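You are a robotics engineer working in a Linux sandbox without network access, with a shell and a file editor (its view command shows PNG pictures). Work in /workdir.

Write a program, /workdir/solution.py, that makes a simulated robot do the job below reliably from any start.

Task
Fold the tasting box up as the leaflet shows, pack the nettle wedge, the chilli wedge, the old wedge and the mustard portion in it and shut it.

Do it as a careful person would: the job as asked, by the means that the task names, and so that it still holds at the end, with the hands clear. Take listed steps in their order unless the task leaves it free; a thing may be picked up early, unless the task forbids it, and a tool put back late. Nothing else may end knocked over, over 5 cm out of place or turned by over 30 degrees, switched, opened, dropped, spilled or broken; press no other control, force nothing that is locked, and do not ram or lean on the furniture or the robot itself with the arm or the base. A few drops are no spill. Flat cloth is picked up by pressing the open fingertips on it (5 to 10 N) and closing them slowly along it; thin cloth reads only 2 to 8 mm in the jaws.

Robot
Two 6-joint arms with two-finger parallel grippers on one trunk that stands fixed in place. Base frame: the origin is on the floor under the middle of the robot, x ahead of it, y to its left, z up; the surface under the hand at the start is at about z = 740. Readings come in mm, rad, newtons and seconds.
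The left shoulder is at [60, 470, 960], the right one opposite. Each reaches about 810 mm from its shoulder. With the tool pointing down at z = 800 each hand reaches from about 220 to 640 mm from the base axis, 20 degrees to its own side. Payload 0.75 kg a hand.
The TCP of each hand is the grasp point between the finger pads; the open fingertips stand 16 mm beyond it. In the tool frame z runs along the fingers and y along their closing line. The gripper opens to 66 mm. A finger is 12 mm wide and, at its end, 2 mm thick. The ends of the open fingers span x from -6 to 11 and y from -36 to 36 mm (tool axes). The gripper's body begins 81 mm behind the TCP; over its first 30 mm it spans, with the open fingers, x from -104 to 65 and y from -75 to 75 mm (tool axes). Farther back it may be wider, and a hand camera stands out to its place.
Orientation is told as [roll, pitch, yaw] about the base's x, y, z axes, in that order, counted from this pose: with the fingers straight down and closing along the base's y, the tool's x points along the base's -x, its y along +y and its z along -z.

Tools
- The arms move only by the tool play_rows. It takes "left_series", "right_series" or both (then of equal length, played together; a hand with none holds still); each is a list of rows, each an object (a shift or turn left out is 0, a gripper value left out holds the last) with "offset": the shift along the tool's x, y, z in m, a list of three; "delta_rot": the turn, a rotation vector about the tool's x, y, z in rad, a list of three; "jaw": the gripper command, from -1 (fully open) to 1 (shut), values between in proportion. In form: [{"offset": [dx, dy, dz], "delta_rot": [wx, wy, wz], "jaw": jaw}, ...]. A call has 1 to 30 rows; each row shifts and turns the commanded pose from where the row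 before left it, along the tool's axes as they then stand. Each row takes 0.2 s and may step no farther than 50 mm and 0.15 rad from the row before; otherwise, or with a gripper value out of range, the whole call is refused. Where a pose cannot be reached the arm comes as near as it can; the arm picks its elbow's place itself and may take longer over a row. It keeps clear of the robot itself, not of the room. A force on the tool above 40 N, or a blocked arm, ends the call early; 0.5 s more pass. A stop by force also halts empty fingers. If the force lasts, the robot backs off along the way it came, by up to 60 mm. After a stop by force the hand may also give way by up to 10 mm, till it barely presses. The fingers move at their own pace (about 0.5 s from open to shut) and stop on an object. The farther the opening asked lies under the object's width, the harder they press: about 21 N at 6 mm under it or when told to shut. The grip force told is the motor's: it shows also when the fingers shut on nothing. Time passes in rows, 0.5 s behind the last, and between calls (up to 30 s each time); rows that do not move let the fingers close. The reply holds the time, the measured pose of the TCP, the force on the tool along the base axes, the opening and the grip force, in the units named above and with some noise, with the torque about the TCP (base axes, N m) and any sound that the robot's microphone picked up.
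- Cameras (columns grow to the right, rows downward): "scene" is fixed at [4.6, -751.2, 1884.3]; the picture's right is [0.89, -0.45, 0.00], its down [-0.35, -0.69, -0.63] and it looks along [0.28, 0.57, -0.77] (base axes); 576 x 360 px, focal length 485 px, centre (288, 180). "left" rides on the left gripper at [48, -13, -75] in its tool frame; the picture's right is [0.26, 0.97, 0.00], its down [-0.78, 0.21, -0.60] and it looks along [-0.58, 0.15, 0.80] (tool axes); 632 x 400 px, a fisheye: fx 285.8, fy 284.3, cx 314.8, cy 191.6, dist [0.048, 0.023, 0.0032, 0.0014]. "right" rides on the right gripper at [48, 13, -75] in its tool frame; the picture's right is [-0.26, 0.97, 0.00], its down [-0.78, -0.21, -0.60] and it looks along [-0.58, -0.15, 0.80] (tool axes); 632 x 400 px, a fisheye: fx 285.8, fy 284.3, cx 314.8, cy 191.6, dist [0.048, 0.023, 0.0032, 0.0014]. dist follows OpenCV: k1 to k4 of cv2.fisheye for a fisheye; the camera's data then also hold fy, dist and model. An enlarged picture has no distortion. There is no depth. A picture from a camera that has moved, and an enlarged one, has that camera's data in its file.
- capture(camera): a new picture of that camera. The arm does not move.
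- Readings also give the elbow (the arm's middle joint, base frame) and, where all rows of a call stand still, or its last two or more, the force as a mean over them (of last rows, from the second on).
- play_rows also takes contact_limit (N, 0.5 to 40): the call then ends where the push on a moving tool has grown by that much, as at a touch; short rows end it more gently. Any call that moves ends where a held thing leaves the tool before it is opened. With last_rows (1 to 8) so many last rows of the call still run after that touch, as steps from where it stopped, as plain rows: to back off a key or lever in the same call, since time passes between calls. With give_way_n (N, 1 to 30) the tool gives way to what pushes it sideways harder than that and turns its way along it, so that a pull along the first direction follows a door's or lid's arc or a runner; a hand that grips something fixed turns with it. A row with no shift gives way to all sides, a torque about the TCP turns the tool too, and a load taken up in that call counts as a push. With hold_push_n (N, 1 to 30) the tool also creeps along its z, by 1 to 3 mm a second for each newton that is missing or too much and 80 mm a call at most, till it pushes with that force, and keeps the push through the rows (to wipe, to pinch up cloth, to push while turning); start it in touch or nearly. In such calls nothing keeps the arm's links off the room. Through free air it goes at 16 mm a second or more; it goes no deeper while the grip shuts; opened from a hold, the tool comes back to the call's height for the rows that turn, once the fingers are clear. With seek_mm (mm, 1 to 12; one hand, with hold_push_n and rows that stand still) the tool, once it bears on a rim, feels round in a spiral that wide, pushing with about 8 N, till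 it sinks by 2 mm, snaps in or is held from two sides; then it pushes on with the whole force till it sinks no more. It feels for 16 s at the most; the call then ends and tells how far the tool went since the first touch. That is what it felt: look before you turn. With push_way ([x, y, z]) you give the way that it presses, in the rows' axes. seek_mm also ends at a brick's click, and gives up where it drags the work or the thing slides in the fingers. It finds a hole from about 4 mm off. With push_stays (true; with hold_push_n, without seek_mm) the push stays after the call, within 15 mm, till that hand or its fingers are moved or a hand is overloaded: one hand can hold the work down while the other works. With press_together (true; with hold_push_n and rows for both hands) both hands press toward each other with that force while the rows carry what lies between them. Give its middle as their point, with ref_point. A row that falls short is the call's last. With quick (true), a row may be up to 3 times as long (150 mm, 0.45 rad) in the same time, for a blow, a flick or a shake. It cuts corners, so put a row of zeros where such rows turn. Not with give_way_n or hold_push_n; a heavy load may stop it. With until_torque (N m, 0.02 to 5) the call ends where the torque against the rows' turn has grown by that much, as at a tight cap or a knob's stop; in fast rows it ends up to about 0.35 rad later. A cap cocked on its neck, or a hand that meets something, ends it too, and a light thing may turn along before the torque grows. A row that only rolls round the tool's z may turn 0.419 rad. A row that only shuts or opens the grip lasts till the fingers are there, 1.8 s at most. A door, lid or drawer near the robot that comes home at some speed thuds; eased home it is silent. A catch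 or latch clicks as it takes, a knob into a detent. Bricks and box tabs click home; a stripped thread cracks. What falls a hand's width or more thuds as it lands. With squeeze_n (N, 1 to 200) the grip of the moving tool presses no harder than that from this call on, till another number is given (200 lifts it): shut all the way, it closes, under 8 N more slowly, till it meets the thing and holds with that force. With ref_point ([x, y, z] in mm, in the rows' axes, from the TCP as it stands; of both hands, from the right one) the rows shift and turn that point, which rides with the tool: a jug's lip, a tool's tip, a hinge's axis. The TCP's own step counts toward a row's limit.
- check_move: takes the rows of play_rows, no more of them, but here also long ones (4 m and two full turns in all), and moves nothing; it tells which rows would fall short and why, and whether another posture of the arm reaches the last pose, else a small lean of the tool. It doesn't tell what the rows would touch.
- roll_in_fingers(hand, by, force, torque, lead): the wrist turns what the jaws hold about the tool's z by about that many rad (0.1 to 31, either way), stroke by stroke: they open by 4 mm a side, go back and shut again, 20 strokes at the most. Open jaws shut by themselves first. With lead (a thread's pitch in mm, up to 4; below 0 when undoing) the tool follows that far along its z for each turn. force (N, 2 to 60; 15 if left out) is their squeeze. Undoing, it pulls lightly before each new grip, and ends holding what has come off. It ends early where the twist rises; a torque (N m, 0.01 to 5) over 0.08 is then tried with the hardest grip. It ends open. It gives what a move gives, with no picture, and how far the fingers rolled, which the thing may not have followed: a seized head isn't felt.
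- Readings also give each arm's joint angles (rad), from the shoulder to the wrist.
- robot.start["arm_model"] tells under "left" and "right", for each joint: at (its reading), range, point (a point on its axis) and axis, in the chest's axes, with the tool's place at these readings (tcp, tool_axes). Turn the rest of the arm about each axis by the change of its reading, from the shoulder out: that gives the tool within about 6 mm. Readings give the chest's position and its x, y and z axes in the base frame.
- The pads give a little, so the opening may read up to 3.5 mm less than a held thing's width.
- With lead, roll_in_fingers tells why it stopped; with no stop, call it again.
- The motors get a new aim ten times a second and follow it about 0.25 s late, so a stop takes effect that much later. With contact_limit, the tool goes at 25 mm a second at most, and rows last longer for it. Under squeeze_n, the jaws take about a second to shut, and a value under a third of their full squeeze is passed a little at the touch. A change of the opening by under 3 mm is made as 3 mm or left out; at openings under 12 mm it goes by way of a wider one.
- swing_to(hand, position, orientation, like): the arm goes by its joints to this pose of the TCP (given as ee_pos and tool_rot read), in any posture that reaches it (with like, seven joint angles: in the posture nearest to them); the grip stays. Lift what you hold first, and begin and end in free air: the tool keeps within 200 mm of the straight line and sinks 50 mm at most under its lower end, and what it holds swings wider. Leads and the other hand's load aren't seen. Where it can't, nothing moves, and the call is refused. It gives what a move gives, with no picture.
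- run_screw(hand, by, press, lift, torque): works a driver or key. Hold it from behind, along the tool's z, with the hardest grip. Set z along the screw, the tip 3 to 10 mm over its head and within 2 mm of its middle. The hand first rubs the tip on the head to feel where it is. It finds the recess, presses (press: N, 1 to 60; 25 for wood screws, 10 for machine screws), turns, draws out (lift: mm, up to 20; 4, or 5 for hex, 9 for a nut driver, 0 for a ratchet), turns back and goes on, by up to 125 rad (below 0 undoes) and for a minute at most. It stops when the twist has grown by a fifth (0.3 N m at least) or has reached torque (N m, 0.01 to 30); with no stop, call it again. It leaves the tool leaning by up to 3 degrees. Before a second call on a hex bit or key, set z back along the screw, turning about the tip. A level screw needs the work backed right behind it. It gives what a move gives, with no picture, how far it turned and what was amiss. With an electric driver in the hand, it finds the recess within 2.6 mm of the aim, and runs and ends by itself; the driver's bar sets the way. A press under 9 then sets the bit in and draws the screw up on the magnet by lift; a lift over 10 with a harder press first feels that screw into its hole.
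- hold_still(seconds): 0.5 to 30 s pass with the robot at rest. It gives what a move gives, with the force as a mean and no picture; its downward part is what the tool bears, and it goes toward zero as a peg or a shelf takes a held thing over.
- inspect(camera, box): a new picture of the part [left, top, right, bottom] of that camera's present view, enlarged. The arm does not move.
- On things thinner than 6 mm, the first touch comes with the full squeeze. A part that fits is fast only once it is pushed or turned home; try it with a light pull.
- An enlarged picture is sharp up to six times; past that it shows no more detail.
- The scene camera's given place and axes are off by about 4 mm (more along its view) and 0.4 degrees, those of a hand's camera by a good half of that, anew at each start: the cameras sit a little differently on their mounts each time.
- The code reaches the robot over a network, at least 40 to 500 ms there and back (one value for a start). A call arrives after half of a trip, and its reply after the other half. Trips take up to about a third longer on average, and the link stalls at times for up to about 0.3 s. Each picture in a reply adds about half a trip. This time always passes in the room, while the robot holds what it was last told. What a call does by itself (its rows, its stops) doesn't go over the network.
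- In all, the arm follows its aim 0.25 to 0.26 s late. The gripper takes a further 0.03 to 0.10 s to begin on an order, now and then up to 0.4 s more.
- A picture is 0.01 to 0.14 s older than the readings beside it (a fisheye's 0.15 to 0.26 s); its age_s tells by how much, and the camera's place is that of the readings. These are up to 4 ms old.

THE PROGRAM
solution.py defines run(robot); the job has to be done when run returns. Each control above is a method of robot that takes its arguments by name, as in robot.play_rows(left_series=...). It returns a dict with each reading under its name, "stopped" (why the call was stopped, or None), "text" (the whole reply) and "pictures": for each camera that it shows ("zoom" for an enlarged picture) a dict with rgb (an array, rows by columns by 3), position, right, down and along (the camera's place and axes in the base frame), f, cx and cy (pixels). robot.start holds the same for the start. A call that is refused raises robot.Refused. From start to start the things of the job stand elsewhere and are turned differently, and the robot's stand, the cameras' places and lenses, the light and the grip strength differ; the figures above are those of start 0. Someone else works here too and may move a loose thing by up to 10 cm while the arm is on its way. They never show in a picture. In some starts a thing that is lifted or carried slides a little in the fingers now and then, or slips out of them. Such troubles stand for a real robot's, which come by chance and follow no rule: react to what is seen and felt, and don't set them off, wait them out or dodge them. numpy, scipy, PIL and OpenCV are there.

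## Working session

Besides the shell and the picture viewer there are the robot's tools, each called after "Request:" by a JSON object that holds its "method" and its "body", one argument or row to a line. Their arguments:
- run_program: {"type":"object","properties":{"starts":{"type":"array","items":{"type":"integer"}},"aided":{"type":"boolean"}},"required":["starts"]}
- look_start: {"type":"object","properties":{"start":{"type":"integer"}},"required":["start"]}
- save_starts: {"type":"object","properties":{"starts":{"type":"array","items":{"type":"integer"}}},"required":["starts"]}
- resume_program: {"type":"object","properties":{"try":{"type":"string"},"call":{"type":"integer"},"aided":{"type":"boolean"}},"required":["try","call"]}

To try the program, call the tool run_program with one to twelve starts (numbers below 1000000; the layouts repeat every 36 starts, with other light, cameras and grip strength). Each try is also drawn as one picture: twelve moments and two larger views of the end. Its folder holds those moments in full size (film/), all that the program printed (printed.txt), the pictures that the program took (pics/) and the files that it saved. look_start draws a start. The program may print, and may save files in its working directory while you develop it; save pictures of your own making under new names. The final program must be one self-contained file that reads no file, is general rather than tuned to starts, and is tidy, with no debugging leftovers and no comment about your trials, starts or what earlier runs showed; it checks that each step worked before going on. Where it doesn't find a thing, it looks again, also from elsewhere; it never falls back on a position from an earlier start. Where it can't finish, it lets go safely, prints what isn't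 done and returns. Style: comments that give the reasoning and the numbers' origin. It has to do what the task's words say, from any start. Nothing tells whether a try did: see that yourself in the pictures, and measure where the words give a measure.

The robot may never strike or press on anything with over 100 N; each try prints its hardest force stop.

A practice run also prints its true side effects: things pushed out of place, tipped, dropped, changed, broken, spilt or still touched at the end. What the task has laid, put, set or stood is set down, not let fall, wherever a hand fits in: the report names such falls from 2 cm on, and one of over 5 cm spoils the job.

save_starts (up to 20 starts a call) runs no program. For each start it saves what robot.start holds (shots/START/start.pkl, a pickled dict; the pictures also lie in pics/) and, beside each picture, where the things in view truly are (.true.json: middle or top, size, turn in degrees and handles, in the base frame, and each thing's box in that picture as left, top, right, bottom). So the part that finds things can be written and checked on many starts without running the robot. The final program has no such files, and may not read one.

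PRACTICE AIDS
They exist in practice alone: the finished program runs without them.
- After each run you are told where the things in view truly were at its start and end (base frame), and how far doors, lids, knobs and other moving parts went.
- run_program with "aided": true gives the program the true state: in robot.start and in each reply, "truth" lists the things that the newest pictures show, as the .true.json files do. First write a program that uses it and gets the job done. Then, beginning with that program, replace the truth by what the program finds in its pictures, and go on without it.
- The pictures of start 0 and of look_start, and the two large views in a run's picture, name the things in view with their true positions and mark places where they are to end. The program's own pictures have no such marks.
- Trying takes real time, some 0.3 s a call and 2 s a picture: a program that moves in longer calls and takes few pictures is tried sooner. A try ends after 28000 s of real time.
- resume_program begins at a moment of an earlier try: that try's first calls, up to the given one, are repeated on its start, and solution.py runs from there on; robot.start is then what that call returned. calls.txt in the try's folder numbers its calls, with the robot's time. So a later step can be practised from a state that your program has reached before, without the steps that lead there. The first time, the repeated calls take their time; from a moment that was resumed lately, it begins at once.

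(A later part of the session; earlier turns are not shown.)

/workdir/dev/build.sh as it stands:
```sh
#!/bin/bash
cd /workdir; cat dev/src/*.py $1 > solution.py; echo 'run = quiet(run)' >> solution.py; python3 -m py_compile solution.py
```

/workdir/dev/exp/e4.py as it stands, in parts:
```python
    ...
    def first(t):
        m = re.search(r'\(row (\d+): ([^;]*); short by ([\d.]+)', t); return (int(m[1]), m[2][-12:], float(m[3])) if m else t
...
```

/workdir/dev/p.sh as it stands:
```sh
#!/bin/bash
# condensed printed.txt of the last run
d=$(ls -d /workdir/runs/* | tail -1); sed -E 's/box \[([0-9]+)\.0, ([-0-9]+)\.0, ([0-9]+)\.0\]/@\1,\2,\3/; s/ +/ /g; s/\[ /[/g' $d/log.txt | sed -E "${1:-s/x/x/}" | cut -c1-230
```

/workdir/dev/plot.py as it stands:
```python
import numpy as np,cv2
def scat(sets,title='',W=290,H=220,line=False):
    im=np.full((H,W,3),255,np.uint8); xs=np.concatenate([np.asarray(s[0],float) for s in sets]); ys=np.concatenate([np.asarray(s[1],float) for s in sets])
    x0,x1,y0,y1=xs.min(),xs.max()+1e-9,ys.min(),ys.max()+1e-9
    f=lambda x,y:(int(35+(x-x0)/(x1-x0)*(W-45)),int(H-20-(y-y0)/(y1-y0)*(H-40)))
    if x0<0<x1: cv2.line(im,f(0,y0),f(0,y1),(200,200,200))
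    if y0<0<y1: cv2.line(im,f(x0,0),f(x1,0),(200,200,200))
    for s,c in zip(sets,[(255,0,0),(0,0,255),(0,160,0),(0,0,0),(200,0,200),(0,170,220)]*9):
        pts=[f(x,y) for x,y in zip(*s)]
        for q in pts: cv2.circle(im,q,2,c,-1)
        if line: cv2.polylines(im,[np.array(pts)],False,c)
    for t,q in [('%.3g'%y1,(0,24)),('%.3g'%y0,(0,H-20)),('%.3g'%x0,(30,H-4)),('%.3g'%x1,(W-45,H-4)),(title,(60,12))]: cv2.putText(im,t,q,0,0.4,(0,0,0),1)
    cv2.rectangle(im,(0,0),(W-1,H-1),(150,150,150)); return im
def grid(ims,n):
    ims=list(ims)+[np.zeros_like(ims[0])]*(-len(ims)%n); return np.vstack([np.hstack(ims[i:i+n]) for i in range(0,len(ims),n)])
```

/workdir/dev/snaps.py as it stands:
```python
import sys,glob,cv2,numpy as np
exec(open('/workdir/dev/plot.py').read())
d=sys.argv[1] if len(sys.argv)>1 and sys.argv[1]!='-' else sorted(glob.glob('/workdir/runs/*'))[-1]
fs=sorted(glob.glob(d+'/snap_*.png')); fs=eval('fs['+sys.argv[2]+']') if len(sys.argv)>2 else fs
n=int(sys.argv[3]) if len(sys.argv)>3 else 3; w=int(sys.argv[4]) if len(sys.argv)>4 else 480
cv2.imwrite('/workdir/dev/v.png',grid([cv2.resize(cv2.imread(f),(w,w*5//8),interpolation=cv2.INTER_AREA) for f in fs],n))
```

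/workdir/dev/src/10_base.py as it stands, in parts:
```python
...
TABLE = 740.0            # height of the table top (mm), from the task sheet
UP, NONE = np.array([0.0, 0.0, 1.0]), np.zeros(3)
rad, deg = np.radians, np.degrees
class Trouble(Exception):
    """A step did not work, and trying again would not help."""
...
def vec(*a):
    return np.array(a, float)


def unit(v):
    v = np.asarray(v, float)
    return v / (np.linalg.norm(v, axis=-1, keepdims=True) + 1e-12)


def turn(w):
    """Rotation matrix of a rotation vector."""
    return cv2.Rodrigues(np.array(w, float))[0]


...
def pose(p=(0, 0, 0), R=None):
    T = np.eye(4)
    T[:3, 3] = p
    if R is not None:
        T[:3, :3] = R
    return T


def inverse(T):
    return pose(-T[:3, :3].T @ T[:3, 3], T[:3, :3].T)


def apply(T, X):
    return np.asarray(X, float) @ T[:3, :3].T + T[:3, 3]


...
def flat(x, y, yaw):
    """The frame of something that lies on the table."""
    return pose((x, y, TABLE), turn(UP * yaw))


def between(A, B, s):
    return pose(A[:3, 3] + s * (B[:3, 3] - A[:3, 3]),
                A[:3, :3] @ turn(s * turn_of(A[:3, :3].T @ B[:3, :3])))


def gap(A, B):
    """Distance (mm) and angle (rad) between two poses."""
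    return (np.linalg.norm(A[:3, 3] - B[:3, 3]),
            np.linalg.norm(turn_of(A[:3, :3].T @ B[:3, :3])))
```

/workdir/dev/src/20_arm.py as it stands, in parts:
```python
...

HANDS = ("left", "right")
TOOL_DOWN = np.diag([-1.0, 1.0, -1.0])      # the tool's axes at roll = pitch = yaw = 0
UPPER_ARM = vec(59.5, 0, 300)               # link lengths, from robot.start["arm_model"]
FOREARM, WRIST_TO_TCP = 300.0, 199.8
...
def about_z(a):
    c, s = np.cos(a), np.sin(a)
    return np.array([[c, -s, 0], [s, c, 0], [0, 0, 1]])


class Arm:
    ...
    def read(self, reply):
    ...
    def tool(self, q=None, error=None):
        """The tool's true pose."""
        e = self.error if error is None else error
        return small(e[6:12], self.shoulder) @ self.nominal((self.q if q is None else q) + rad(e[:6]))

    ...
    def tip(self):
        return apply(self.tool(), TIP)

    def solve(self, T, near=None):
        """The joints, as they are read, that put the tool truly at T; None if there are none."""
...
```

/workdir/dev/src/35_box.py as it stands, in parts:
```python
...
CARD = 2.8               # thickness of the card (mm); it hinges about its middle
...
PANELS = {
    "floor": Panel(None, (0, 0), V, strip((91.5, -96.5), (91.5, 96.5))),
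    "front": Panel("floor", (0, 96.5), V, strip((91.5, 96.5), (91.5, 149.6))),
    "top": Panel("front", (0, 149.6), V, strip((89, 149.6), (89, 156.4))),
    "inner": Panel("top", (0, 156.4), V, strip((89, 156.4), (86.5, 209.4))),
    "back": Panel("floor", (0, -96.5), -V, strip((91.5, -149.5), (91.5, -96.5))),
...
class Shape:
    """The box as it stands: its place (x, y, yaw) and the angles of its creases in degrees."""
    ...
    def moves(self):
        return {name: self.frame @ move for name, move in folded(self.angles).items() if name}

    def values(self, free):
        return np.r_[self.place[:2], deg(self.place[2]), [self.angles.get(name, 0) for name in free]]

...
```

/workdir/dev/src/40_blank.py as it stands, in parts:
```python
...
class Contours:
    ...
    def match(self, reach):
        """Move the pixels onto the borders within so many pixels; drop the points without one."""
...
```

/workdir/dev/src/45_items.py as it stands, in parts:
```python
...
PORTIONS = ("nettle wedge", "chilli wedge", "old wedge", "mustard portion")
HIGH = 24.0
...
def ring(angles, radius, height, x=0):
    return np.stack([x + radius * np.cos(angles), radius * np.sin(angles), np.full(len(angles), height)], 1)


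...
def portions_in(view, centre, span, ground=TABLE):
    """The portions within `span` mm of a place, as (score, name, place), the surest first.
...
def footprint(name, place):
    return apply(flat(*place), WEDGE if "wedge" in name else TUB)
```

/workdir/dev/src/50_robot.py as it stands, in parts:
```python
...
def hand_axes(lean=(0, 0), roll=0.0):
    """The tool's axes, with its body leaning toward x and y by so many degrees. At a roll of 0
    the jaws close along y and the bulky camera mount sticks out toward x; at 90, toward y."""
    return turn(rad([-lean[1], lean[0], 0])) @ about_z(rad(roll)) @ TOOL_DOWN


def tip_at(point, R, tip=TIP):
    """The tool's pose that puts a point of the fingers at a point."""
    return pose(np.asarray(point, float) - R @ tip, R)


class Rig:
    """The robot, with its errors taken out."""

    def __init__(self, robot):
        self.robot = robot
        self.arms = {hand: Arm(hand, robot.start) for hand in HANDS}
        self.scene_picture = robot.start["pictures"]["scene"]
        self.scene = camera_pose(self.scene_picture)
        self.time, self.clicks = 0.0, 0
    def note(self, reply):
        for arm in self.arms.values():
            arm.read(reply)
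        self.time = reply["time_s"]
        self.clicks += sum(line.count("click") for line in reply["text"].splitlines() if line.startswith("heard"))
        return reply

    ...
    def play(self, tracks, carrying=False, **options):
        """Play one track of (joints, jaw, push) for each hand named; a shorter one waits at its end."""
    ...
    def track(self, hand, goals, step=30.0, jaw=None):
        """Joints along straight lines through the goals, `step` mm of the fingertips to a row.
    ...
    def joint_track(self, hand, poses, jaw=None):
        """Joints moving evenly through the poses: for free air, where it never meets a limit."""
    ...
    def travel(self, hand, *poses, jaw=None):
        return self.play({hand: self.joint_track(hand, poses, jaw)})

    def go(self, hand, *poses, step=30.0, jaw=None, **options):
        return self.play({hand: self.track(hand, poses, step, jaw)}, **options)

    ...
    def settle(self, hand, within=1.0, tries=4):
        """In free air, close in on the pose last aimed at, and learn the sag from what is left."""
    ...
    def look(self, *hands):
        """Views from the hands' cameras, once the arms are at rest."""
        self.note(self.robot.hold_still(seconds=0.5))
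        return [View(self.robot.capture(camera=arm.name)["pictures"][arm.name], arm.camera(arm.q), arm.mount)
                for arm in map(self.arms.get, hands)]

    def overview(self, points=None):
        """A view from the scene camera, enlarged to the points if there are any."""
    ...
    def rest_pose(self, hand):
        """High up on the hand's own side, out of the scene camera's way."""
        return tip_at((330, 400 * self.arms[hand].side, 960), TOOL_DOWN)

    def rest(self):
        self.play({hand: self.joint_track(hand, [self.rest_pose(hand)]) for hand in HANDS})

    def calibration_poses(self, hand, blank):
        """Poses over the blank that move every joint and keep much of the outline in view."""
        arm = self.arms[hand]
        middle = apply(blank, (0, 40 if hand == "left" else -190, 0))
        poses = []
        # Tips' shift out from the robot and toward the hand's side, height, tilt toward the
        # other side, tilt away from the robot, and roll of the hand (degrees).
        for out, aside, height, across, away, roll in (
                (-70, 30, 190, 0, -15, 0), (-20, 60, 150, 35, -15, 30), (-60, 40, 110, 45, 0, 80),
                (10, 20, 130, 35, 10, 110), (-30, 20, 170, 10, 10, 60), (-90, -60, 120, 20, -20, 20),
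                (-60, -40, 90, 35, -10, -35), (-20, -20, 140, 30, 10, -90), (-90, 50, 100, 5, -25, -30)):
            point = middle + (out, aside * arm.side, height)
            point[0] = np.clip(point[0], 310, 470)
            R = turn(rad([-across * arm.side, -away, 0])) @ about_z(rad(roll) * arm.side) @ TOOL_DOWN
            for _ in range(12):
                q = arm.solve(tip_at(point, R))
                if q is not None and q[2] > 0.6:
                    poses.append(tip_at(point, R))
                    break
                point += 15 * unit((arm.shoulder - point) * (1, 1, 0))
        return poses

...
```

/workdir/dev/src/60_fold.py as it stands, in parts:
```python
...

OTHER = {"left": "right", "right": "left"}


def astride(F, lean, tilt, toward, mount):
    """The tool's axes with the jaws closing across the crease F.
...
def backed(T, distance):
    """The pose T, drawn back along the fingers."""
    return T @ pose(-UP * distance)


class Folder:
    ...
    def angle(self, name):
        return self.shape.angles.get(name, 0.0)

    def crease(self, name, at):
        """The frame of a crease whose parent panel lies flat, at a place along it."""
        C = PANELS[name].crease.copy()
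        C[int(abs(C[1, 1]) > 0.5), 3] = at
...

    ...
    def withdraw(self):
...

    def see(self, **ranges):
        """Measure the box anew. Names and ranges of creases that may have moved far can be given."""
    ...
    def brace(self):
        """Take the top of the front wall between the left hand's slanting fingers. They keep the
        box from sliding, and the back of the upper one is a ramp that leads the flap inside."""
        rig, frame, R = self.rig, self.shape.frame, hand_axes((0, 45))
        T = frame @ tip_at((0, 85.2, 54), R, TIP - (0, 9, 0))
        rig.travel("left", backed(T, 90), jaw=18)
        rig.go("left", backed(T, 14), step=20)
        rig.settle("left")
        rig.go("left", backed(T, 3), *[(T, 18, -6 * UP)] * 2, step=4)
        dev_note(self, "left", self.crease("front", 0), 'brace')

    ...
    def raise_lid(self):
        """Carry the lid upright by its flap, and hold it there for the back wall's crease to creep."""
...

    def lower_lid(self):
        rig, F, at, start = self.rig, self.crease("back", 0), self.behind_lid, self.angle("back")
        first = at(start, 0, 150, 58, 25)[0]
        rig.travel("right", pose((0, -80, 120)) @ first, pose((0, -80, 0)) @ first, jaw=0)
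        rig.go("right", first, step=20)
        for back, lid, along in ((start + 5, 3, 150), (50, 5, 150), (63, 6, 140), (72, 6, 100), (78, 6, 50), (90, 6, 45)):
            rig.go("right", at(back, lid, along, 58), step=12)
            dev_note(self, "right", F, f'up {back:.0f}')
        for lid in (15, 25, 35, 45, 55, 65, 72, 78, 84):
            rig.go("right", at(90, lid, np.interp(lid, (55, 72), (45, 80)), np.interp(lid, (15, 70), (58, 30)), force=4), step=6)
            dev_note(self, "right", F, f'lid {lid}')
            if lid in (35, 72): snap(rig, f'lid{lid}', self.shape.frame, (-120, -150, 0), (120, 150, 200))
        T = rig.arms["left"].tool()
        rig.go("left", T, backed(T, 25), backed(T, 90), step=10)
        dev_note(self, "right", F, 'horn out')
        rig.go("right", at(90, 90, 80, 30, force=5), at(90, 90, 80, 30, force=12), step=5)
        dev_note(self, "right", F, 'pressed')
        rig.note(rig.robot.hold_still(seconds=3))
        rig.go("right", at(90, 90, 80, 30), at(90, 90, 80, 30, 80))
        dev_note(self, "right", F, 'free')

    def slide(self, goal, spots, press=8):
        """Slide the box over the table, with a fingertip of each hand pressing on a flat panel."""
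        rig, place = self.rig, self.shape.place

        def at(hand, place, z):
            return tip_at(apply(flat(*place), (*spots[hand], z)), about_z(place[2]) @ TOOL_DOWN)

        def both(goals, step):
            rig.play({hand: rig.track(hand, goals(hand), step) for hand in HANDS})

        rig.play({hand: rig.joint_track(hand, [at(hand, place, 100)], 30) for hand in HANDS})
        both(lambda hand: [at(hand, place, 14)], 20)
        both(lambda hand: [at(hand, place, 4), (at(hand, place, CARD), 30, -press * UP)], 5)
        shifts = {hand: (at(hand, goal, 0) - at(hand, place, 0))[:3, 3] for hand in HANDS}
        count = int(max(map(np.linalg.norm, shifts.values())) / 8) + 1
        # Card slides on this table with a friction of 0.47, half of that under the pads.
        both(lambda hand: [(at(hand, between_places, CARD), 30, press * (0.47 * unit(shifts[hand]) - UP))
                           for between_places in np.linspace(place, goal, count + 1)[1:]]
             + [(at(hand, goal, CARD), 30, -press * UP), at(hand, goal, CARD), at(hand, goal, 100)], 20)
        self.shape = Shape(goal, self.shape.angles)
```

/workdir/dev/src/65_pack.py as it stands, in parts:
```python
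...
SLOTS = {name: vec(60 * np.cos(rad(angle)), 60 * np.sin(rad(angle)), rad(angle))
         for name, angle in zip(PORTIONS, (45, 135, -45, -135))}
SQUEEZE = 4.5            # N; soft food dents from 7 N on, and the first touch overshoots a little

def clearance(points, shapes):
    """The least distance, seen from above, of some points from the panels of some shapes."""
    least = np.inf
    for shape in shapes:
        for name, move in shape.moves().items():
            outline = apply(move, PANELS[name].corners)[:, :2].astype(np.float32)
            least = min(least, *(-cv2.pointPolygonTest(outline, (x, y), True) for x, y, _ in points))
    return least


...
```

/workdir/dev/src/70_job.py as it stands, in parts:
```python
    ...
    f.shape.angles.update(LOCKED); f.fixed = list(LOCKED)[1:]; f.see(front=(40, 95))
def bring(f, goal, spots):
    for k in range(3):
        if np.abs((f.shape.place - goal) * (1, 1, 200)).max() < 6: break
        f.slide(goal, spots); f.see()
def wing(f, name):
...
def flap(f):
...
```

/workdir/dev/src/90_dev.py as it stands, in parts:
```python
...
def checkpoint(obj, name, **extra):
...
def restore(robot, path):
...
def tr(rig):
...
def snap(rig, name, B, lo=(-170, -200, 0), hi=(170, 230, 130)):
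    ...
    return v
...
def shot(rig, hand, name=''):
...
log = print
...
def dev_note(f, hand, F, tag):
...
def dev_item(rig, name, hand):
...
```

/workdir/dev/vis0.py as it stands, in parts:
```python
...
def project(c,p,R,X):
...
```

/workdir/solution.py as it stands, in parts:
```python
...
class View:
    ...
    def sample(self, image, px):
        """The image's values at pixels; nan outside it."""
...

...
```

View /workdir/dev/v.png

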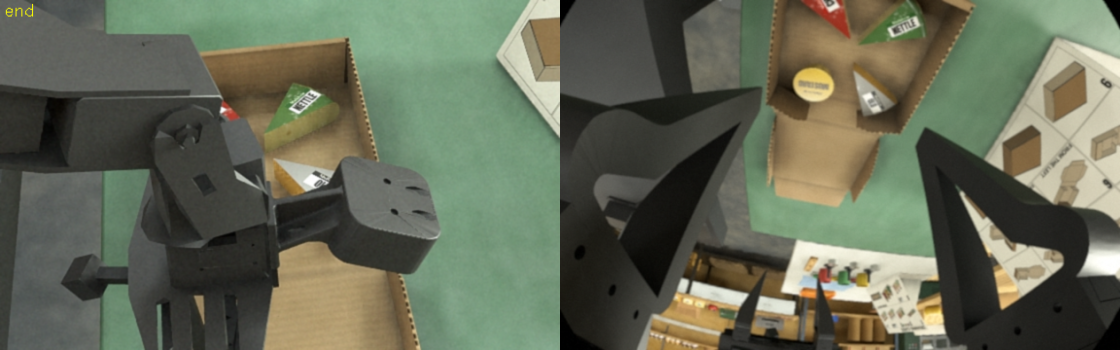

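```bash
cd /workdir
python3 - <<'EOF'
p='/workdir/dev/src/65_pack.py'; s=open(p).read()
s=s[:s.index("def clearance(")]+'''def outlines(shape, standing=False):
    """The panels as they are seen from above: all, or only those that stand up."""
    corners = [apply(move, np.vstack([PANELS[name].corners + UP * z for z in (0, CARD)]))
               for name, move in shape.moves().items()]
    return [X for X in corners if not standing or X[:, 2].max() > TABLE + 10]


def clearance(X, others):
    """How far, seen from above, the hull of some points lies from the hulls of others."""
    def hull(X):
        corners = cv2.convexHull(X[:, :2].astype(np.float32))[:, 0]
        return corners, unit((np.roll(corners, -1, 0) - corners)[:, ::-1] * (1, -1))

    def apart(A, B):
        return ((B[0] @ A[1].T).min(0) - (A[0] * A[1]).sum(1)).max()

    mine = hull(np.asarray(X))
    return min((max(apart(mine, other), apart(other, mine)) for other in map(hull, others)), default=np.inf)


def fingers(T, opening):
    """The two fingers' ends, as far up as a wall reaches; each flares by 20 degrees."""
    return [apply(T, [(x, side * (opening / 2 + y), -25) for x in (-14, 20) for y in (0, 12)]) for side in (1, -1)]


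class Packer:
    """Finds the portions, and carries them aside or into the box."""

    def __init__(self, folder):
        self.folder, self.rig = folder, folder.rig
        self.places = {}            # where each portion was last seen or put
        self.views = []             # the last survey of the table

    def ground(self, place):
        return TABLE + CARD * (clearance(footprint("", place), outlines(self.folder.shape)) < 0)

    def hand_for(self, name, place):
        """The hand on a place's side; in the middle, the one that brings the portion."""
        return HANDS[int(place[1] < 0 if abs(place[1]) > 90 else SLOTS[name][1] < 0)]

    def obstacles(self, name):
        return outlines(self.folder.shape, True) + [footprint(*item) for item in self.places.items() if item[0] != name]

    def survey(self):
        """Look over the whole table; gives all that may be a portion, the surest first."""
        rig, self.views, found = self.rig, [], []
        for pitch in (0, 16, 32):
            rig.play({hand: rig.joint_track(hand, [tip_at((330, 380 * arm.side, 1120), hand_axes((-pitch, 0)))], 66)
                      for hand, arm in rig.arms.items()})
            self.views += rig.look(*HANDS)
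        rig.rest()
        self.views.append(rig.overview())
        for view in self.views:
            found += portions_in(view, (500, 0), (300, 650))
            found += portions_in(view, apply(self.folder.shape.frame, -120 * V)[:2], (130, 250), TABLE + CARD)
        return sorted(found, key=lambda match: -match[0])

    def glance(self, hand, name, place, span):
        """How well a hand's camera shows a portion near a place, and where."""
        view, = self.rig.look(hand)
        found = portions_in(view, place[:2], span, self.ground(place))
        log('   look', name, place[:2], [(round(float(s), 2), n[:3], np.round(p * (1, 1, 57.3)).tolist()) for s, n, p in found])
        return next(((score, seen) for score, kind, seen in found if kind == name), (0, None))

    def look_at(self, name, place):
        """Look for a portion from close by, twice if it is not where it was; True if it is found."""
        for _ in range(2):
            hand = self.hand_for(name, place)
            arm, point = self.rig.arms[hand], vec(*place[:2], TABLE + 110)
            out = unit((point - arm.shoulder) * (1, 1, 0))
            R = about_z(np.arctan2(out[1], out[0])) @ hand_axes((-12, 0))
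            poses = [tip_at(point - back * out, R) for back in range(50, 200, 10)]
            self.rig.make_way(hand)
            self.rig.travel(hand, next((T for T in poses if arm.solve(T) is not None), poses[-1]), jaw=66)
            score, seen = self.glance(hand, name, place, 125)
            if seen is None:
                return False
            if score > 0.45 and np.linalg.norm((seen - place)[:2]) < 40:
                self.places[name] = seen
                return True
            place = seen
        return False

    def locate(self, name):
        """Where a portion is right now."""
        if name in self.places and self.look_at(name, self.places[name]):
            return self.places[name]
        for _ in range(2):
            tried = []
            for _, kind, place in self.survey():
                if kind == name and len(tried) < 4 and all(np.linalg.norm((place - p)[:2]) > 40 for p in tried):
                    tried.append(place)
                    if self.look_at(name, place):
                        return self.places[name]
        raise Trouble(f"the {name} is not to be found")

    def grips(self, name, tilt):
        """The poses that grip a portion 7 mm above its foot and the openings that there is room
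        for, the roomiest first."""
        place, wedge, obstacles = self.places[name], "wedge" in name, self.obstacles(name)
        out = unit((vec(*place[:2], 0) - self.rig.arms[self.hand_for(name, place)].shoulder) * (1, 1, 0))
        grips = []
        for flip in rad([0, 180] if wedge else np.arange(0, 360, 30)):
            R = turn(np.cross(out, UP) * rad(tilt)) @ about_z(place[2] + flip) @ TOOL_DOWN
            # Of a leaning hand's open fingers, the lower one has to stay off the table.
            height = max(7, 3 + 33 * abs(R[2, 1])) + self.ground(place) - TABLE
            # The pads meet a wedge with their edges, so their middles lie 8 mm short of its centre of mass.
            T = tip_at(apply(flat(*place), (-8 * wedge, 0, height)), R)
            for opening in (66, 56, 48) if wedge else (66, 60):
                if min(clearance(X, obstacles) for X in fingers(T, opening)) > 0:
                    # The camera mount keeps off the robot's platform, and off the leaflet behind the box.
                    x, y, _ = apply(T, (-118, 0, -95))
                    grips.append((min(x - 180, np.hypot(x - 750, y) - 250, 150) + opening - 10 * T[0, 0], T, opening))
                    break
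        return [grip[1:] for grip in sorted(grips, key=lambda grip: -grip[0])]

    def way_for(self, name, goals, tilts):
        """A grip and its opening, one of the goals and the pose that sets the portion down there."""
        place, obstacles = self.places[name], self.obstacles(name)
        arm = self.rig.arms[self.hand_for(name, place)]
        for tilt in tilts:
            grips = self.grips(name, tilt)
            for goal in goals:
                for grip, opening in grips:
                    drop = pose(UP * (self.ground(goal) - self.ground(place))) @ flat(*goal) @ inverse(flat(*place)) @ grip
                    if (all(arm.solve(pose(UP * up) @ T) is not None for T in (grip, drop) for up in (-5, 80))
                            and min(clearance(X, obstacles) for X in fingers(drop, width_of(name) + 12)) > 0):
                        return grip, opening, goal, drop
        return None

    def take(self, hand, name, grip, opening):
        """Grip a portion, after a last look from just above it; False if it is not there any more."""
        rig, place = self.rig, self.places[name]
        rig.travel(hand, raised(grip, 85), jaw=66)
        rig.go(hand, raised(grip, 55), step=20)
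        rig.settle(hand)
        _, seen = self.glance(hand, name, place, 25)
        if seen is None or np.linalg.norm((seen - place)[:2]) > 7 or np.cos(seen[2] - place[2]) < 0.99 - 2 * ("wedge" not in name):
            return False
        rig.go(hand, raised(grip, 26), jaw=opening, step=15)
        rig.settle(hand)
        rig.go(hand, grip, step=10)
        rig.go(hand, *[(grip, 0, NONE)] * 10, squeeze_n=SQUEEZE)
        log(f'   grip {rig.arms[hand].width} g{rig.robot.last[hand + "_grasp_force"]}', dev_item(rig, name, hand))
        return abs(rig.arms[hand].width - width_of(name)) < 9

    def carry(self, name, grip, opening, goal, drop):
        """Pick a portion up and set it down; False if it was missed or slipped out."""
        rig, hand = self.rig, self.hand_for(name, self.places[name])
        arm, obstacles, done = rig.arms[hand], self.obstacles(name), False
        # The hand draws back from the leaflet before it turns, and turns the way that its wrist can.
        start = pose((min(0, 500 - grip[0, 3]), 0, 0)) @ grip
        joints = arm.solve(drop) - arm.solve(start)
        roll = joints[0] - joints[5]
        roll += (np.arctan2(*(drop @ inverse(grip))[1::-1, 0]) - roll + np.pi) % (2 * np.pi) - np.pi
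        way = [between(grip, start, s) for s in np.arange(0, 1, 20 / (gap(grip, start)[0] + 1e-6))]
        way += [pose(start[:3, 3] + s * (drop - start)[:3, 3], about_z(s * roll) @ grip[:3, :3])
                for s in np.linspace(0, 1, int(gap(start, drop)[0] / 20) + 4)]
        # The portion is carried low, and only rises over what stands near its way.
        heights = [max([14] + [X[:, 2].max() - TABLE + 13 for X in obstacles
                               if clearance(footprint("", T[:3, 3]), [X]) < 55]) for T in way]
        if self.take(hand, name, grip, opening):
            try:
                rig.go(hand, *map(raised, way, heights), step=25, carrying=True)
                log(f'   carried {arm.width}', dev_item(rig, name, hand))
                rig.go(hand, raised(drop, min(heights[-1], 30)), step=15, carrying=True)
                rig.settle(hand)
                rig.go(hand, raised(drop, 6), *[raised(drop, -1)] * 2, step=6, carrying=True)
                done = arm.width > width_of(name) - 14
            except Stopped as why:
                log('   lost', why)
            self.places[name] = goal if done else arm.tip() * (1, 1, 0)
        T, wide = arm.tool(arm.aim), width_of(name) + 12 if done else opening
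        rig.go(hand, *[(T, wide, NONE)] * 5, (raised(T, TABLE + 115 - T[2, 3]), wide, NONE), step=15, squeeze_n=200)
        log('   put', dev_item(rig, name, hand))
        return done

    def bare(self, place, radius):
        """Whether the last survey showed table all round a place, or else a portion."""
        points = apply(flat(*place), ring(rad(np.arange(0, 360, 15)), radius, 0))
        seen = np.any([view.sample(view.green, view.project(points)) > 0.65 for view in self.views], 0)
        known = np.any([np.linalg.norm(points[:, :2] - p[:2], axis=1) < 65 for p in self.places.values()], 0)
        return (seen | known).mean() > 0.85

    def set_aside(self, name, taken):
        """Move a portion to the nearest place within easy reach that is clear of some outlines."""
        place = self.places[name]
        side = self.rig.arms[self.hand_for(name, place)].side
        others = [p for other, p in self.places.items() if other != name]
        spots = [vec(x, y * side, yaw) for x in range(350, 571, 20) for y in range(370, 481, 20) for yaw in (0, np.pi)]
        spots = [spot for spot in spots if all(np.linalg.norm((spot - p)[:2]) > 115 for p in others)
                 and self.bare(spot, 55) and clearance(footprint(name, spot), taken) > 55]
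        spots.sort(key=lambda spot: np.linalg.norm((spot - place)[:2]) - 30 * np.cos(spot[2] - place[2]))
        way = self.way_for(name, spots[:24], range(0, 33, 4))
        if way is None:
            raise Trouble(f"the {name} cannot be moved")
        self.carry(name, *way)

    def clear(self, shapes):
        """Take the portions out of the way of a box that is to have all these shapes."""
        taken = [np.vstack([apply(shape.frame, PANELS[name].corners) for shape in shapes]) for name in PANELS]
        self.places = {name: place for _, name, place in self.survey()[::-1]}
        for name in PORTIONS:
            for _ in range(6):
                if clearance(footprint(name, self.locate(name)), taken) > 40:
                    break
                self.set_aside(name, taken)
            else:
                raise Trouble(f"the {name} is still in the way")
        self.rig.rest()

    def slots(self, name):
        """The free places in the tray: the portion's own slot, the others', and then any."""
        shape, others = self.folder.shape, [footprint(*item) for item in self.places.items() if item[0] != name]
        anywhere = sorted((vec(u, v, yaw) for u in range(-54, 55, 12) for v in range(-54, 55, 12)
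                           for yaw in rad(np.arange(0, 360, 45))), key=lambda p: np.linalg.norm((p - SLOTS[name])[:2]))
        slots = [np.r_[apply(shape.frame, slot * (1, 1, 0))[:2], shape.place[2] + slot[2]]
                 for slot in [SLOTS[name], *SLOTS.values(), *anywhere] if np.abs(footprint(name, slot)[:, :2]).max() < 80]
        return [slot for slot in slots if clearance(footprint(name, slot), others) > 3]

    def is_packed(self, name):
        """Whether a portion lies inside the tray, and clear of where the wings come down (85.6 mm)."""
        return np.abs(apply(inverse(self.folder.shape.frame), footprint(name, self.places[name]))[:, :2]).max() < 84

    def pack(self, name):
        for _ in range(7):
            self.folder.see()
            self.locate(name)
            if self.is_packed(name):
                return
            way = self.way_for(name, self.slots(name), [0])
            if way is None:
                self.set_aside(name, outlines(self.folder.shape))
            else:
                self.carry(name, *way)
        raise Trouble(f"the {name} would not go into the box")
'''
open(p,'w').write(s)
p='/workdir/dev/src/45_items.py'; s=open(p).read()
s+='''

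def width_of(name):
    """What the jaws read on a portion (mm)."""
    return 34 if "wedge" in name else 50
'''
open(p,'w').write(s)
p='/workdir/dev/src/50_robot.py'; s=open(p).read()
s=s.replace('''class Rig:''','''def raised(T, height):
    return pose(UP * height) @ T


class Rig:''')
s=s.replace('''    def calibration_poses''','''    def make_way(self, hand):
        """Take the other hand out of the middle."""
        other = OTHER[hand]
        if abs(self.arms[other].tip()[1]) < 300:
            self.travel(other, self.rest_pose(other))

    def calibration_poses''')
open(p,'w').write(s)
p='/workdir/dev/src/60_fold.py'; s=open(p).read()
s=s.replace('''OTHER = {"left": "right", "right": "left"}


''','')
s=s[:s.index("    def slide(")]+'''    def slide(self, goal):
        """Slide the box over the table. A fingertip presses on the lid; the other hand presses on
        the front wall while that is flat, and pinches it once it stands."""
        rig, place, pinch = self.rig, self.shape.place, bool(self.fixed)
        spots = {"left": (0, 93, 40) if pinch else (20, 150, CARD), "right": (30, -230, CARD)}
        press = {"left": 0 if pinch else 8, "right": 5 if pinch else 8}
        grip = {"left": 0 if pinch else 40, "right": 40}

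        def at(hand, place, up=0):
            return tip_at(apply(flat(*place), spots[hand] + UP * up), about_z(place[2]) @ TOOL_DOWN)

        def both(goals, step):
            rig.play({hand: rig.track(hand, goals(hand), step) for hand in HANDS})

        rig.play({hand: rig.joint_track(hand, [at(hand, place, 100)], 40) for hand in HANDS})
        both(lambda hand: [at(hand, place, 12)], 20)
        both(lambda hand: [at(hand, place, 1)] + [(at(hand, place), grip[hand], -press[hand] * UP)] * 3, 5)
        shifts = {hand: (at(hand, goal) - at(hand, place))[:3, 3] for hand in HANDS}
        count = int(max(map(np.linalg.norm, shifts.values())) / 8) + 1
        # Card slides on this table with a friction of 0.47, half of that under the pads.
        both(lambda hand: [(at(hand, on_the_way), grip[hand], press[hand] * (0.47 * unit(shifts[hand]) - UP))
                           for on_the_way in np.linspace(place, goal, count + 1)[1:]]
             + [(at(hand, goal), grip[hand], -press[hand] * UP)] * 2, 20)
        both(lambda hand: [(at(hand, goal), 40, NONE)] * 3 + [at(hand, goal, 100)], 20)
        self.shape = Shape(goal, self.shape.angles)
'''
open(p,'w').write(s)
p='/workdir/dev/src/20_arm.py'; s=open(p).read()
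s=s.replace('''HANDS = ("left", "right")
''','''HANDS = ("left", "right")
OTHER = {"left": "right", "right": "left"}
''')
open(p,'w').write(s)
p='/workdir/dev/src/70_job.py'; s=open(p).read()
s=s.replace('''def bring(f, goal, spots):
    for k in range(3):
        if np.abs((f.shape.place - goal) * (1, 1, 200)).max() < 6: break
        f.slide(goal, spots); f.see()''','''def bring(f, goal, within=6):
    for k in range(3):
        if np.abs((f.shape.place - goal) * (1, 1, 200)).max() < within: break
        f.slide(goal); f.see()
def pack_all(f, p):
    f.middle = 0; bring(f, vec(385, 0, 0), 10)
    for name in PORTIONS: p.pack(name)
def lid_parts(f):
    f.middle = -225
    bring(f, vec(400, 150, 0) + np.r_[f.rig.arms['right'].error[6:8], 0])
    wing(f, 'far wing'); wing(f, 'near wing'); checkpoint(f, 'wings')
    flap(f); checkpoint(f, 'flap')
    f.middle = -50
    bring(f, vec(385, 0, 0), 10)''')
open(p,'w').write(s)
EOF
cat > dev/exp/e39.py <<'EOF'
def run(robot):
    f, ex = restore(robot, '/workdir/runs/067_start12/ck_front.pkl'); rig = f.rig; rig.mute = True
    p = Packer(f); rig.rest(); snap(rig, 'leaflet', flat(700, 0, 0), (-100, -220, 0), (100, 220, 200))
    pack_all(f, p)
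    checkpoint(p, 'packed')
    lid_parts(f)
    checkpoint(p, 'back')
    shot(rig, 'left')
EOF
dev/build.sh dev/exp/e39.py
```

```text
(no output)
```

Request:
{"method": "resume_program", "body": {
  "try": "067_start12",
  "call": 333,
  "aided": true
}}

```text
start 12: the program ran to its end; ended at 1543 s after 449 calls; force stops 0; side effects: none; picture: runs/074_start12/film.png
truly, at the start (base frame, mm): tasting box middle [476.0, 30.0, 741.0], turned -176.0 degrees; nettle wedge middle [631.0, 374.0, 752.0], turned 144.0 degrees; tasting box inside top [476.0, 28.0, 743.0], turned -176.0 degrees; chilli wedge middle [477.0, 384.0, 752.0], turned 13.0 degrees; old wedge middle [637.0, -422.0, 752.0], turned 125.0 degrees; mustard portion middle [459.0, -405.0, 752.0], turned -174.0 degrees; tasting box right front ear middle [349.0, 143.0, 741.0], turned to -0.0 degrees (shut 90.0, open 0.0); tasting box wall top middle [464.0, 182.0, 741.0], turned to -0.0 degrees (shut 90.0, open 0.0); tasting box right back ear middle [367.0, -101.0, 741.0], turned to 0.0 degrees (shut 90.0, open 0.0); tasting box inner wall middle [462.0, 212.0, 741.0], turned to -0.0 degrees (shut 90.0, open 0.0); tasting box front wall middle [466.0, 153.0, 741.0], turned to -0.0 degrees (shut 90.0, open 0.0); tasting box right lid wing middle [386.0, -222.0, 741.0], turned to 0.0 degrees (shut 90.0, open 0.0); tasting box right side middle [358.0, 21.0, 741.0], turned to 0.0 degrees (shut 90.0, open 0.0); tasting box back wall middle [485.0, -93.0, 741.0], turned to -0.0 degrees (shut 90.0, open 0.0); tasting box lid middle [494.0, -211.0, 741.0], turned to 0.0 degrees (shut 90.0, open 0.0); tasting box left front ear middle [584.0, 161.0, 741.0], turned to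 -0.0 degrees (shut 90.0, open 0.0)
truly, at the end (base frame, mm): tasting box middle [398.0, 6.0, 741.0], turned -180.0 degrees; nettle wedge middle [431.0, 39.0, 755.0], turned 45.0 degrees; tasting box inside top [398.0, 4.0, 743.0], turned -180.0 degrees; chilli wedge middle [361.0, 43.0, 755.0], turned 137.0 degrees; old wedge middle [431.0, -27.0, 755.0], turned -45.0 degrees; mustard portion middle [353.0, -36.0, 755.0], turned 54.0 degrees; tasting box wall top middle [397.0, 99.0, 795.0], turned to 81.0 degrees (shut 90.0, open 0.0); tasting box inner wall middle [397.0, 95.0, 769.0], turned to 98.1 degrees (shut 90.0, open 0.0); tasting box front wall middle [397.0, 103.0, 768.0], turned to 89.5 degrees (shut 90.0, open 0.0); tasting box right front ear middle [335.0, 99.0, 769.0], turned to 89.6 degrees (shut 90.0, open 0.0); tasting box left front ear middle [460.0, 100.0, 768.0], turned to 89.6 degrees (shut 90.0, open 0.0); tasting box right lid wing middle [314.0, -240.0, 762.0], turned to 91.7 degrees (shut 90.0, open 0.0); tasting box right side middle [306.0, 5.0, 768.0], turned to 88.9 degrees (shut 90.0, open 0.0); tasting box right back ear middle [336.0, -92.0, 769.0], turned to 82.0 degrees (shut 90.0, open 0.0); tasting box lid middle [400.0, -235.0, 741.0], turned to 0.0 degrees (shut 90.0, open 0.0); tasting box left back ear middle [461.0, -89.0, 768.0], turned to 85.0 degrees (shut 90.0, open 0.0)
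truly, parts that move: tasting box right front ear turns from 90 (shut) to 0 (open) degrees: -0 at the start, -0 to 89.6 on the way, 89.6 at the end; tasting box wall top turns from 90 (shut) to 0 (open) degrees: -0 at the start, -0 to 81.6 on the way, 81 at the end; tasting box right back ear turns from 90 (shut) to 0 (open) degrees: 0 at the start, 0 to 82.4 on the way, 82 at the end; tasting box inner wall turns from 90 (shut) to 0 (open) degrees: -0 at the start, -0 to 99.4 on the way, 98.1 at the end; tasting box front wall turns from 90 (shut) to 0 (open) degrees: -0 at the start, -0 to 90 on the way, 89.5 at the end; tasting box right lid wing turns from 90 (shut) to 0 (open) degrees: 0 at the start, 0 to 154.7 on the way, 91.7 at the end; tasting box right side turns from 90 (shut) to 0 (open) degrees: 0 at the start, 0 to 90.1 on the way, 88.9 at the end; tasting box back wall turns from 90 (shut) to 0 (open) degrees: -0 at the start, -0.4 to -0 on the way, 0 at the end
CHECKPOINT flap call 772
SEE 781 [391.8   6.5   0.3] n370 fS=91(90) fBE=89(85) nS=90(89) nBE=86(82) FW=93(90) fW=93(91) nW=91(92) FL=78(72) box [398.0, 6.0, 741.0] 0 t0 nS=
CHECKPOINT back call 781
```

```bash
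cd /workdir; dev/p.sh '/^ (edge|top|back|held)/d' | cut -c1-170; python3 dev/snaps.py - : 2 640
```

```text
SEE 344 [390. 1.8 0.7] n459 fS=91(90) fBE=83(85) nS=91(90) nBE=85(82) FW=93(90) @397,1,742 1 t0 nS=
SEE 348 [390.4 2. 0.8] n447 fS=91(90) fBE=83(85) nS=90(90) nBE=87(82) FW=93(90) @397,1,742 1 t0 nS=
 look nettle wedge [614.5 380.5] [(0.65, 'net', [614.0, 381.0, 144.0])]
 look nettle wedge [614. 381.] []
 put tip [620.9 375.6 839.2] true [640.0, 301.0, 752.0] y147.0 t0
SEE 379 [390.3 1.7 0.8] n446 fS=91(90) fBE=83(85) nS=90(90) nBE=86(82) FW=93(90) @397,1,742 1 t0 nS=
 look nettle wedge [614. 381.] []
 look nettle wedge [623.5 305.5] [(0.64, 'net', [624.0, 308.0, 147.0])]
 look nettle wedge [624. 307.5] [(0.52, 'net', [625.0, 306.0, 149.0])]
 grip 35.8 g3.1 tip [627.2 302.9 741.4] true [639.0, 299.0, 752.0] y148.0 t0
 carried 35.5 tip [424.7 38.5 821.7] true [426.0, 33.0, 833.0] y47.0 t1
 put tip [428.5 38.5 840.8] true [429.0, 33.0, 755.0] y47.0 t0
SEE 428 [390.1 1.9 0.9] n445 fS=91(90) fBE=84(85) nS=92(90) nBE=86(82) FW=93(90) @397,1,741 1 t0 nS=
 look nettle wedge [432.1 44.7] [(0.58, 'net', [431.0, 44.0, 47.0])]
SEE 436 [390.8 1.6 0.7] n456 fS=91(90) fBE=84(85) nS=91(90) nBE=85(82) FW=92(90) @397,1,741 1 t0 nS=
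 look chilli wedge [480.5 385. ] [(0.76, 'chi', [479.0, 386.0, 13.0])]
 look chilli wedge [479. 386.] [(0.77, 'chi', [480.0, 388.0, 13.0])]
 grip 31.4 g5.0 tip [471.2 383.4 745.3] true [478.0, 383.0, 752.0] y13.0 t0
 carried 31.4 tip [353.1 37.3 820.1] true [359.0, 37.0, 827.0] y136.0 t0
 put tip [354.8 38. 839.4] true [360.0, 37.0, 755.0] y135.0 t0
SEE 471 [389.9 2. 0.9] n467 fS=91(90) fBE=83(85) nS=91(90) nBE=85(82) FW=94(90) @397,1,741 1 t0 nS=
 look chilli wedge [347.8 43.5] [(0.75, 'chi', [347.0, 44.0, 136.0]), (0.36, 'net', [431.0, 43.0, 47.0])]
SEE 479 [390.1 1.9 0.9] n462 fS=91(90) fBE=84(85) nS=91(90) nBE=85(82) FW=93(90) @397,1,741 1 t0 nS=
 look old wedge [626. -411.5] [(0.66, 'old', [626.0, -412.0, 127.0])]
 look old wedge [625.5 -412.5] [(0.67, 'old', [626.0, -410.0, 125.0])]
 grip 33.8 g4.4 tip [629. -419.3 744.9] true [635.0, -423.0, 752.0] y125.0 t0
 carried 33.6 tip [428.3 -35.5 817.2] true [432.0, -33.0, 824.0] y-46.0 t1
 put tip [427.7 -33.6 839.2] true [430.0, -33.0, 755.0] y-45.0 t0
SEE 519 [390.2 1.5 0.8] n457 fS=91(90) fBE=89(85) nS=91(90) nBE=86(82) FW=92(90) @397,1,741 1 t0 nS=
 look old wedge [433.2 -39.8] [(0.66, 'old', [433.0, -42.0, 317.0])]
SEE 527 [390.6 1.5 0.7] n457 fS=91(90) fBE=88(85) nS=90(90) nBE=86(82) FW=92(90) @397,1,741 1 t0 nS=
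 look mustard portion [423.5 -401.5] [(0.82, 'mus', [422.0, -400.0, 0.0])]
 look mustard portion [422. -400.] [(0.83, 'mus', [424.0, -398.0, 0.0])]
 grip 49.9 g5.9 tip [421.5 -398.6 748.8] true [430.0, -399.0, 752.0] y-171.0 t0
 carried 49.9 tip [349.5 -40.8 818. ] true [353.0, -43.0, 821.0] y54.0 t0
 put tip [348.4 -41.1 838.6] true [350.0, -43.0, 755.0] y54.0 t0
SEE 571 [387.9 1.7 0.8] n452 fS=91(90) fBE=91(85) nS=90(89) nBE=84(82) FW=92(90) @395,1,741 1 t0 nS=
 look mustard portion [348.7 -41.4] [(0.76, 'mus', [345.0, -43.0, 0.0]), (0.57, 'net', [429.0, 40.0, 48.0]), (0.44, 'old', [435.0, -4.0, 108.0]), (0.44, 'old', [433.0, -4
CHECKPOINT packed call 575
SEE 584 [405.7 141.1 -0.2] n444 fS=92(90) fBE=89(85) nS=90(89) nBE=85(82) FW=96(90) @412,142,741 0 t0 n
SEE 593 [403. 145.8 -0.1] n453 fS=92(90) fBE=89(85) nS=90(89) nBE=85(82) FW=95(90) @410,147,741 0 t0 n
SEE 617 [405.6 143.4 -1.9] n425 fS=92(90) fBE=89(85) nS=89(89) nBE=80(82) FW=96(90) fW=10(11) @413,144,741 -2 t0 
SEE 648 [406.8 142.8 -2.6] n423 fS=92(90) fBE=89(85) nS=90(89) nBE=79(82) FW=96(90) fW=92(91) @414,143,741 -3 t0 
SEE 671 [406.7 142.5 -2.5] n415 fS=92(90) fBE=89(85) nS=90(89) nBE=80(82) FW=97(90) fW=92(91) nW=12(15) @414,143,741 -3 t0 
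SEE 701 [407.2 142.5 -2.5] n416 fS=92(90) fBE=89(85) nS=90(89) nBE=75(82) FW=98(90) fW=93(91) nW=92(92) @414,143,741 -3 t0 
CHECKPOINT wings call 701
SEE 723 [407.2 142.3 -2.5] n410 fS=92(90) fBE=89(85) nS=89(89) nBE=76(82) FW=96(90) fW=93(91) nW=92(92) FL=1(2) @414,143,741 -3 t0 
SEE 742 [407.4 141.9 -2.4] n413 fS=92(90) fBE=90(85) nS=90(89) nBE=76(82) FW=97(90) fW=93(91) nW=92(92) FL=16(17) @414,143,741 -3 t0 
SEE 772 [406.7 145. -2.3] n404 fS=92(90) fBE=88(85) nS=89(89) nBE=78(82) FW=96(90) fW=93(91) nW=92(92) FL=69(72) @413,145,741 -3 t0 
CHECKPOINT flap call 772
SEE 781 [391.8 6.5 0.3] n370 fS=91(90) fBE=89(85) nS=90(89) nBE=86(82) FW=93(90) fW=93(91) nW=91(92) FL=78(72) @398,6,741 0 t0 nS=
CHECKPOINT back call 781
```

View /workdir/dev/v.png

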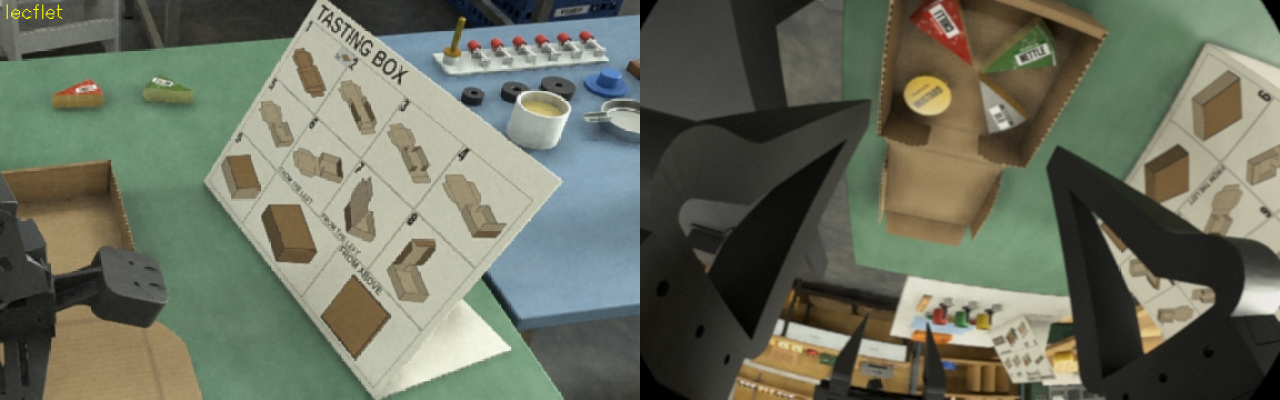

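```bash
cd /workdir
python3 - <<'EOF'
p='/workdir/dev/src/65_pack.py'; s=open(p).read()
s=s.replace("for y in (0, 12)]","for y in (0, 16)]").replace("heights = [max([14] +","heights = [max([HIGH + 9] +")
s=s.replace("# The portion is carried low, and only rises over what stands near its way.","# The portion is carried just above the others, and only rises over the walls near its way.")
s=s.replace("rig.go(hand, raised(drop, min(heights[-1], 30)), step=15","rig.go(hand, raised(drop, 30), step=15")
open(p,'w').write(s)
p='/workdir/dev/src/60_fold.py'; s=open(p).read()
a=s.index("    def lower_lid"); b=s.index("    def slide(")
s=s[:a]+'''    def lower_lid(self):
        rig, F, at, start = self.rig, self.crease("back", 0), self.behind_lid, self.angle("back")
        first = at(start, 0, 150, 58, 25)[0]
        rig.travel("right", pose((0, -80, 120)) @ first, pose((0, -80, 0)) @ first, jaw=0)
        rig.go("right", first, step=20)
        for back, lid, along in ((start + 5, 3, 150), (50, 6, 140), (65, 10, 115), (78, 13, 100), (90, 17, 100)):
            rig.go("right", at(back, lid, along, 58), step=12)
            dev_note(self, "right", F, f'up {back:.0f}')
        for lid in (25, 35, 45, 55, 62, 68, 73, 78, 82):
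            rig.go("right", at(90, lid, 100, np.interp(lid, (15, 70), (58, 28)), force=np.interp(lid, (60, 75), (2, 4))), step=6)
            dev_note(self, "right", F, f'lid {lid}')
            if lid in (35, 68, 82): snap(rig, f'lid{lid}', self.shape.frame, (-120, -150, 0), (120, 150, 200))
        checkpoint(self, 'horn')
        T = rig.arms["left"].tool()
        rig.go("left", T, backed(T, 25), backed(T, 90), step=10)
        dev_note(self, "right", F, 'horn out')
        rig.go("right", at(90, 90, 100, 28, force=5), at(90, 90, 100, 28, force=12), step=5)
        dev_note(self, "right", F, 'pressed')
        rig.note(rig.robot.hold_still(seconds=10))
        rig.go("right", at(90, 90, 100, 28), at(90, 90, 100, 28, 80))
        dev_note(self, "right", F, 'free')

'''+s[b:]
s=s.replace('*[(T, 18, -6 * UP)] * 2, step=4)','*[(T, 18, -9 * UP)] * 2, step=4)')
open(p,'w').write(s)
EOF
cat > dev/exp/e40.py <<'EOF'
def go(f):
    f.only = ('BW', 'LID', 'FL', 'nW', 'fW', 'fBE')
    f.brace(); f.raise_lid()
    f.shape.angles['back'] = 22; print(tr(f.rig))
    checkpoint(f, 'raised')
    f.lower_lid()
def run(robot):
    p, ex = restore(robot, '/workdir/runs/074_start12/ck_back.pkl'); f = p.folder; rig = f.rig; rig.mute = True
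    go(f); f.withdraw()
    for k in range(3):
        rig.note(rig.robot.hold_still(seconds=15)); shot(rig, 'left', 'end'); print(rig.time, {k: v['now'] for k, v in rig.robot.truth.items() if k in ('lid', 'back wall', 'lid flap')}, tr(rig))
EOF
dev/build.sh dev/exp/e40.py
```

```text
(no output)
```

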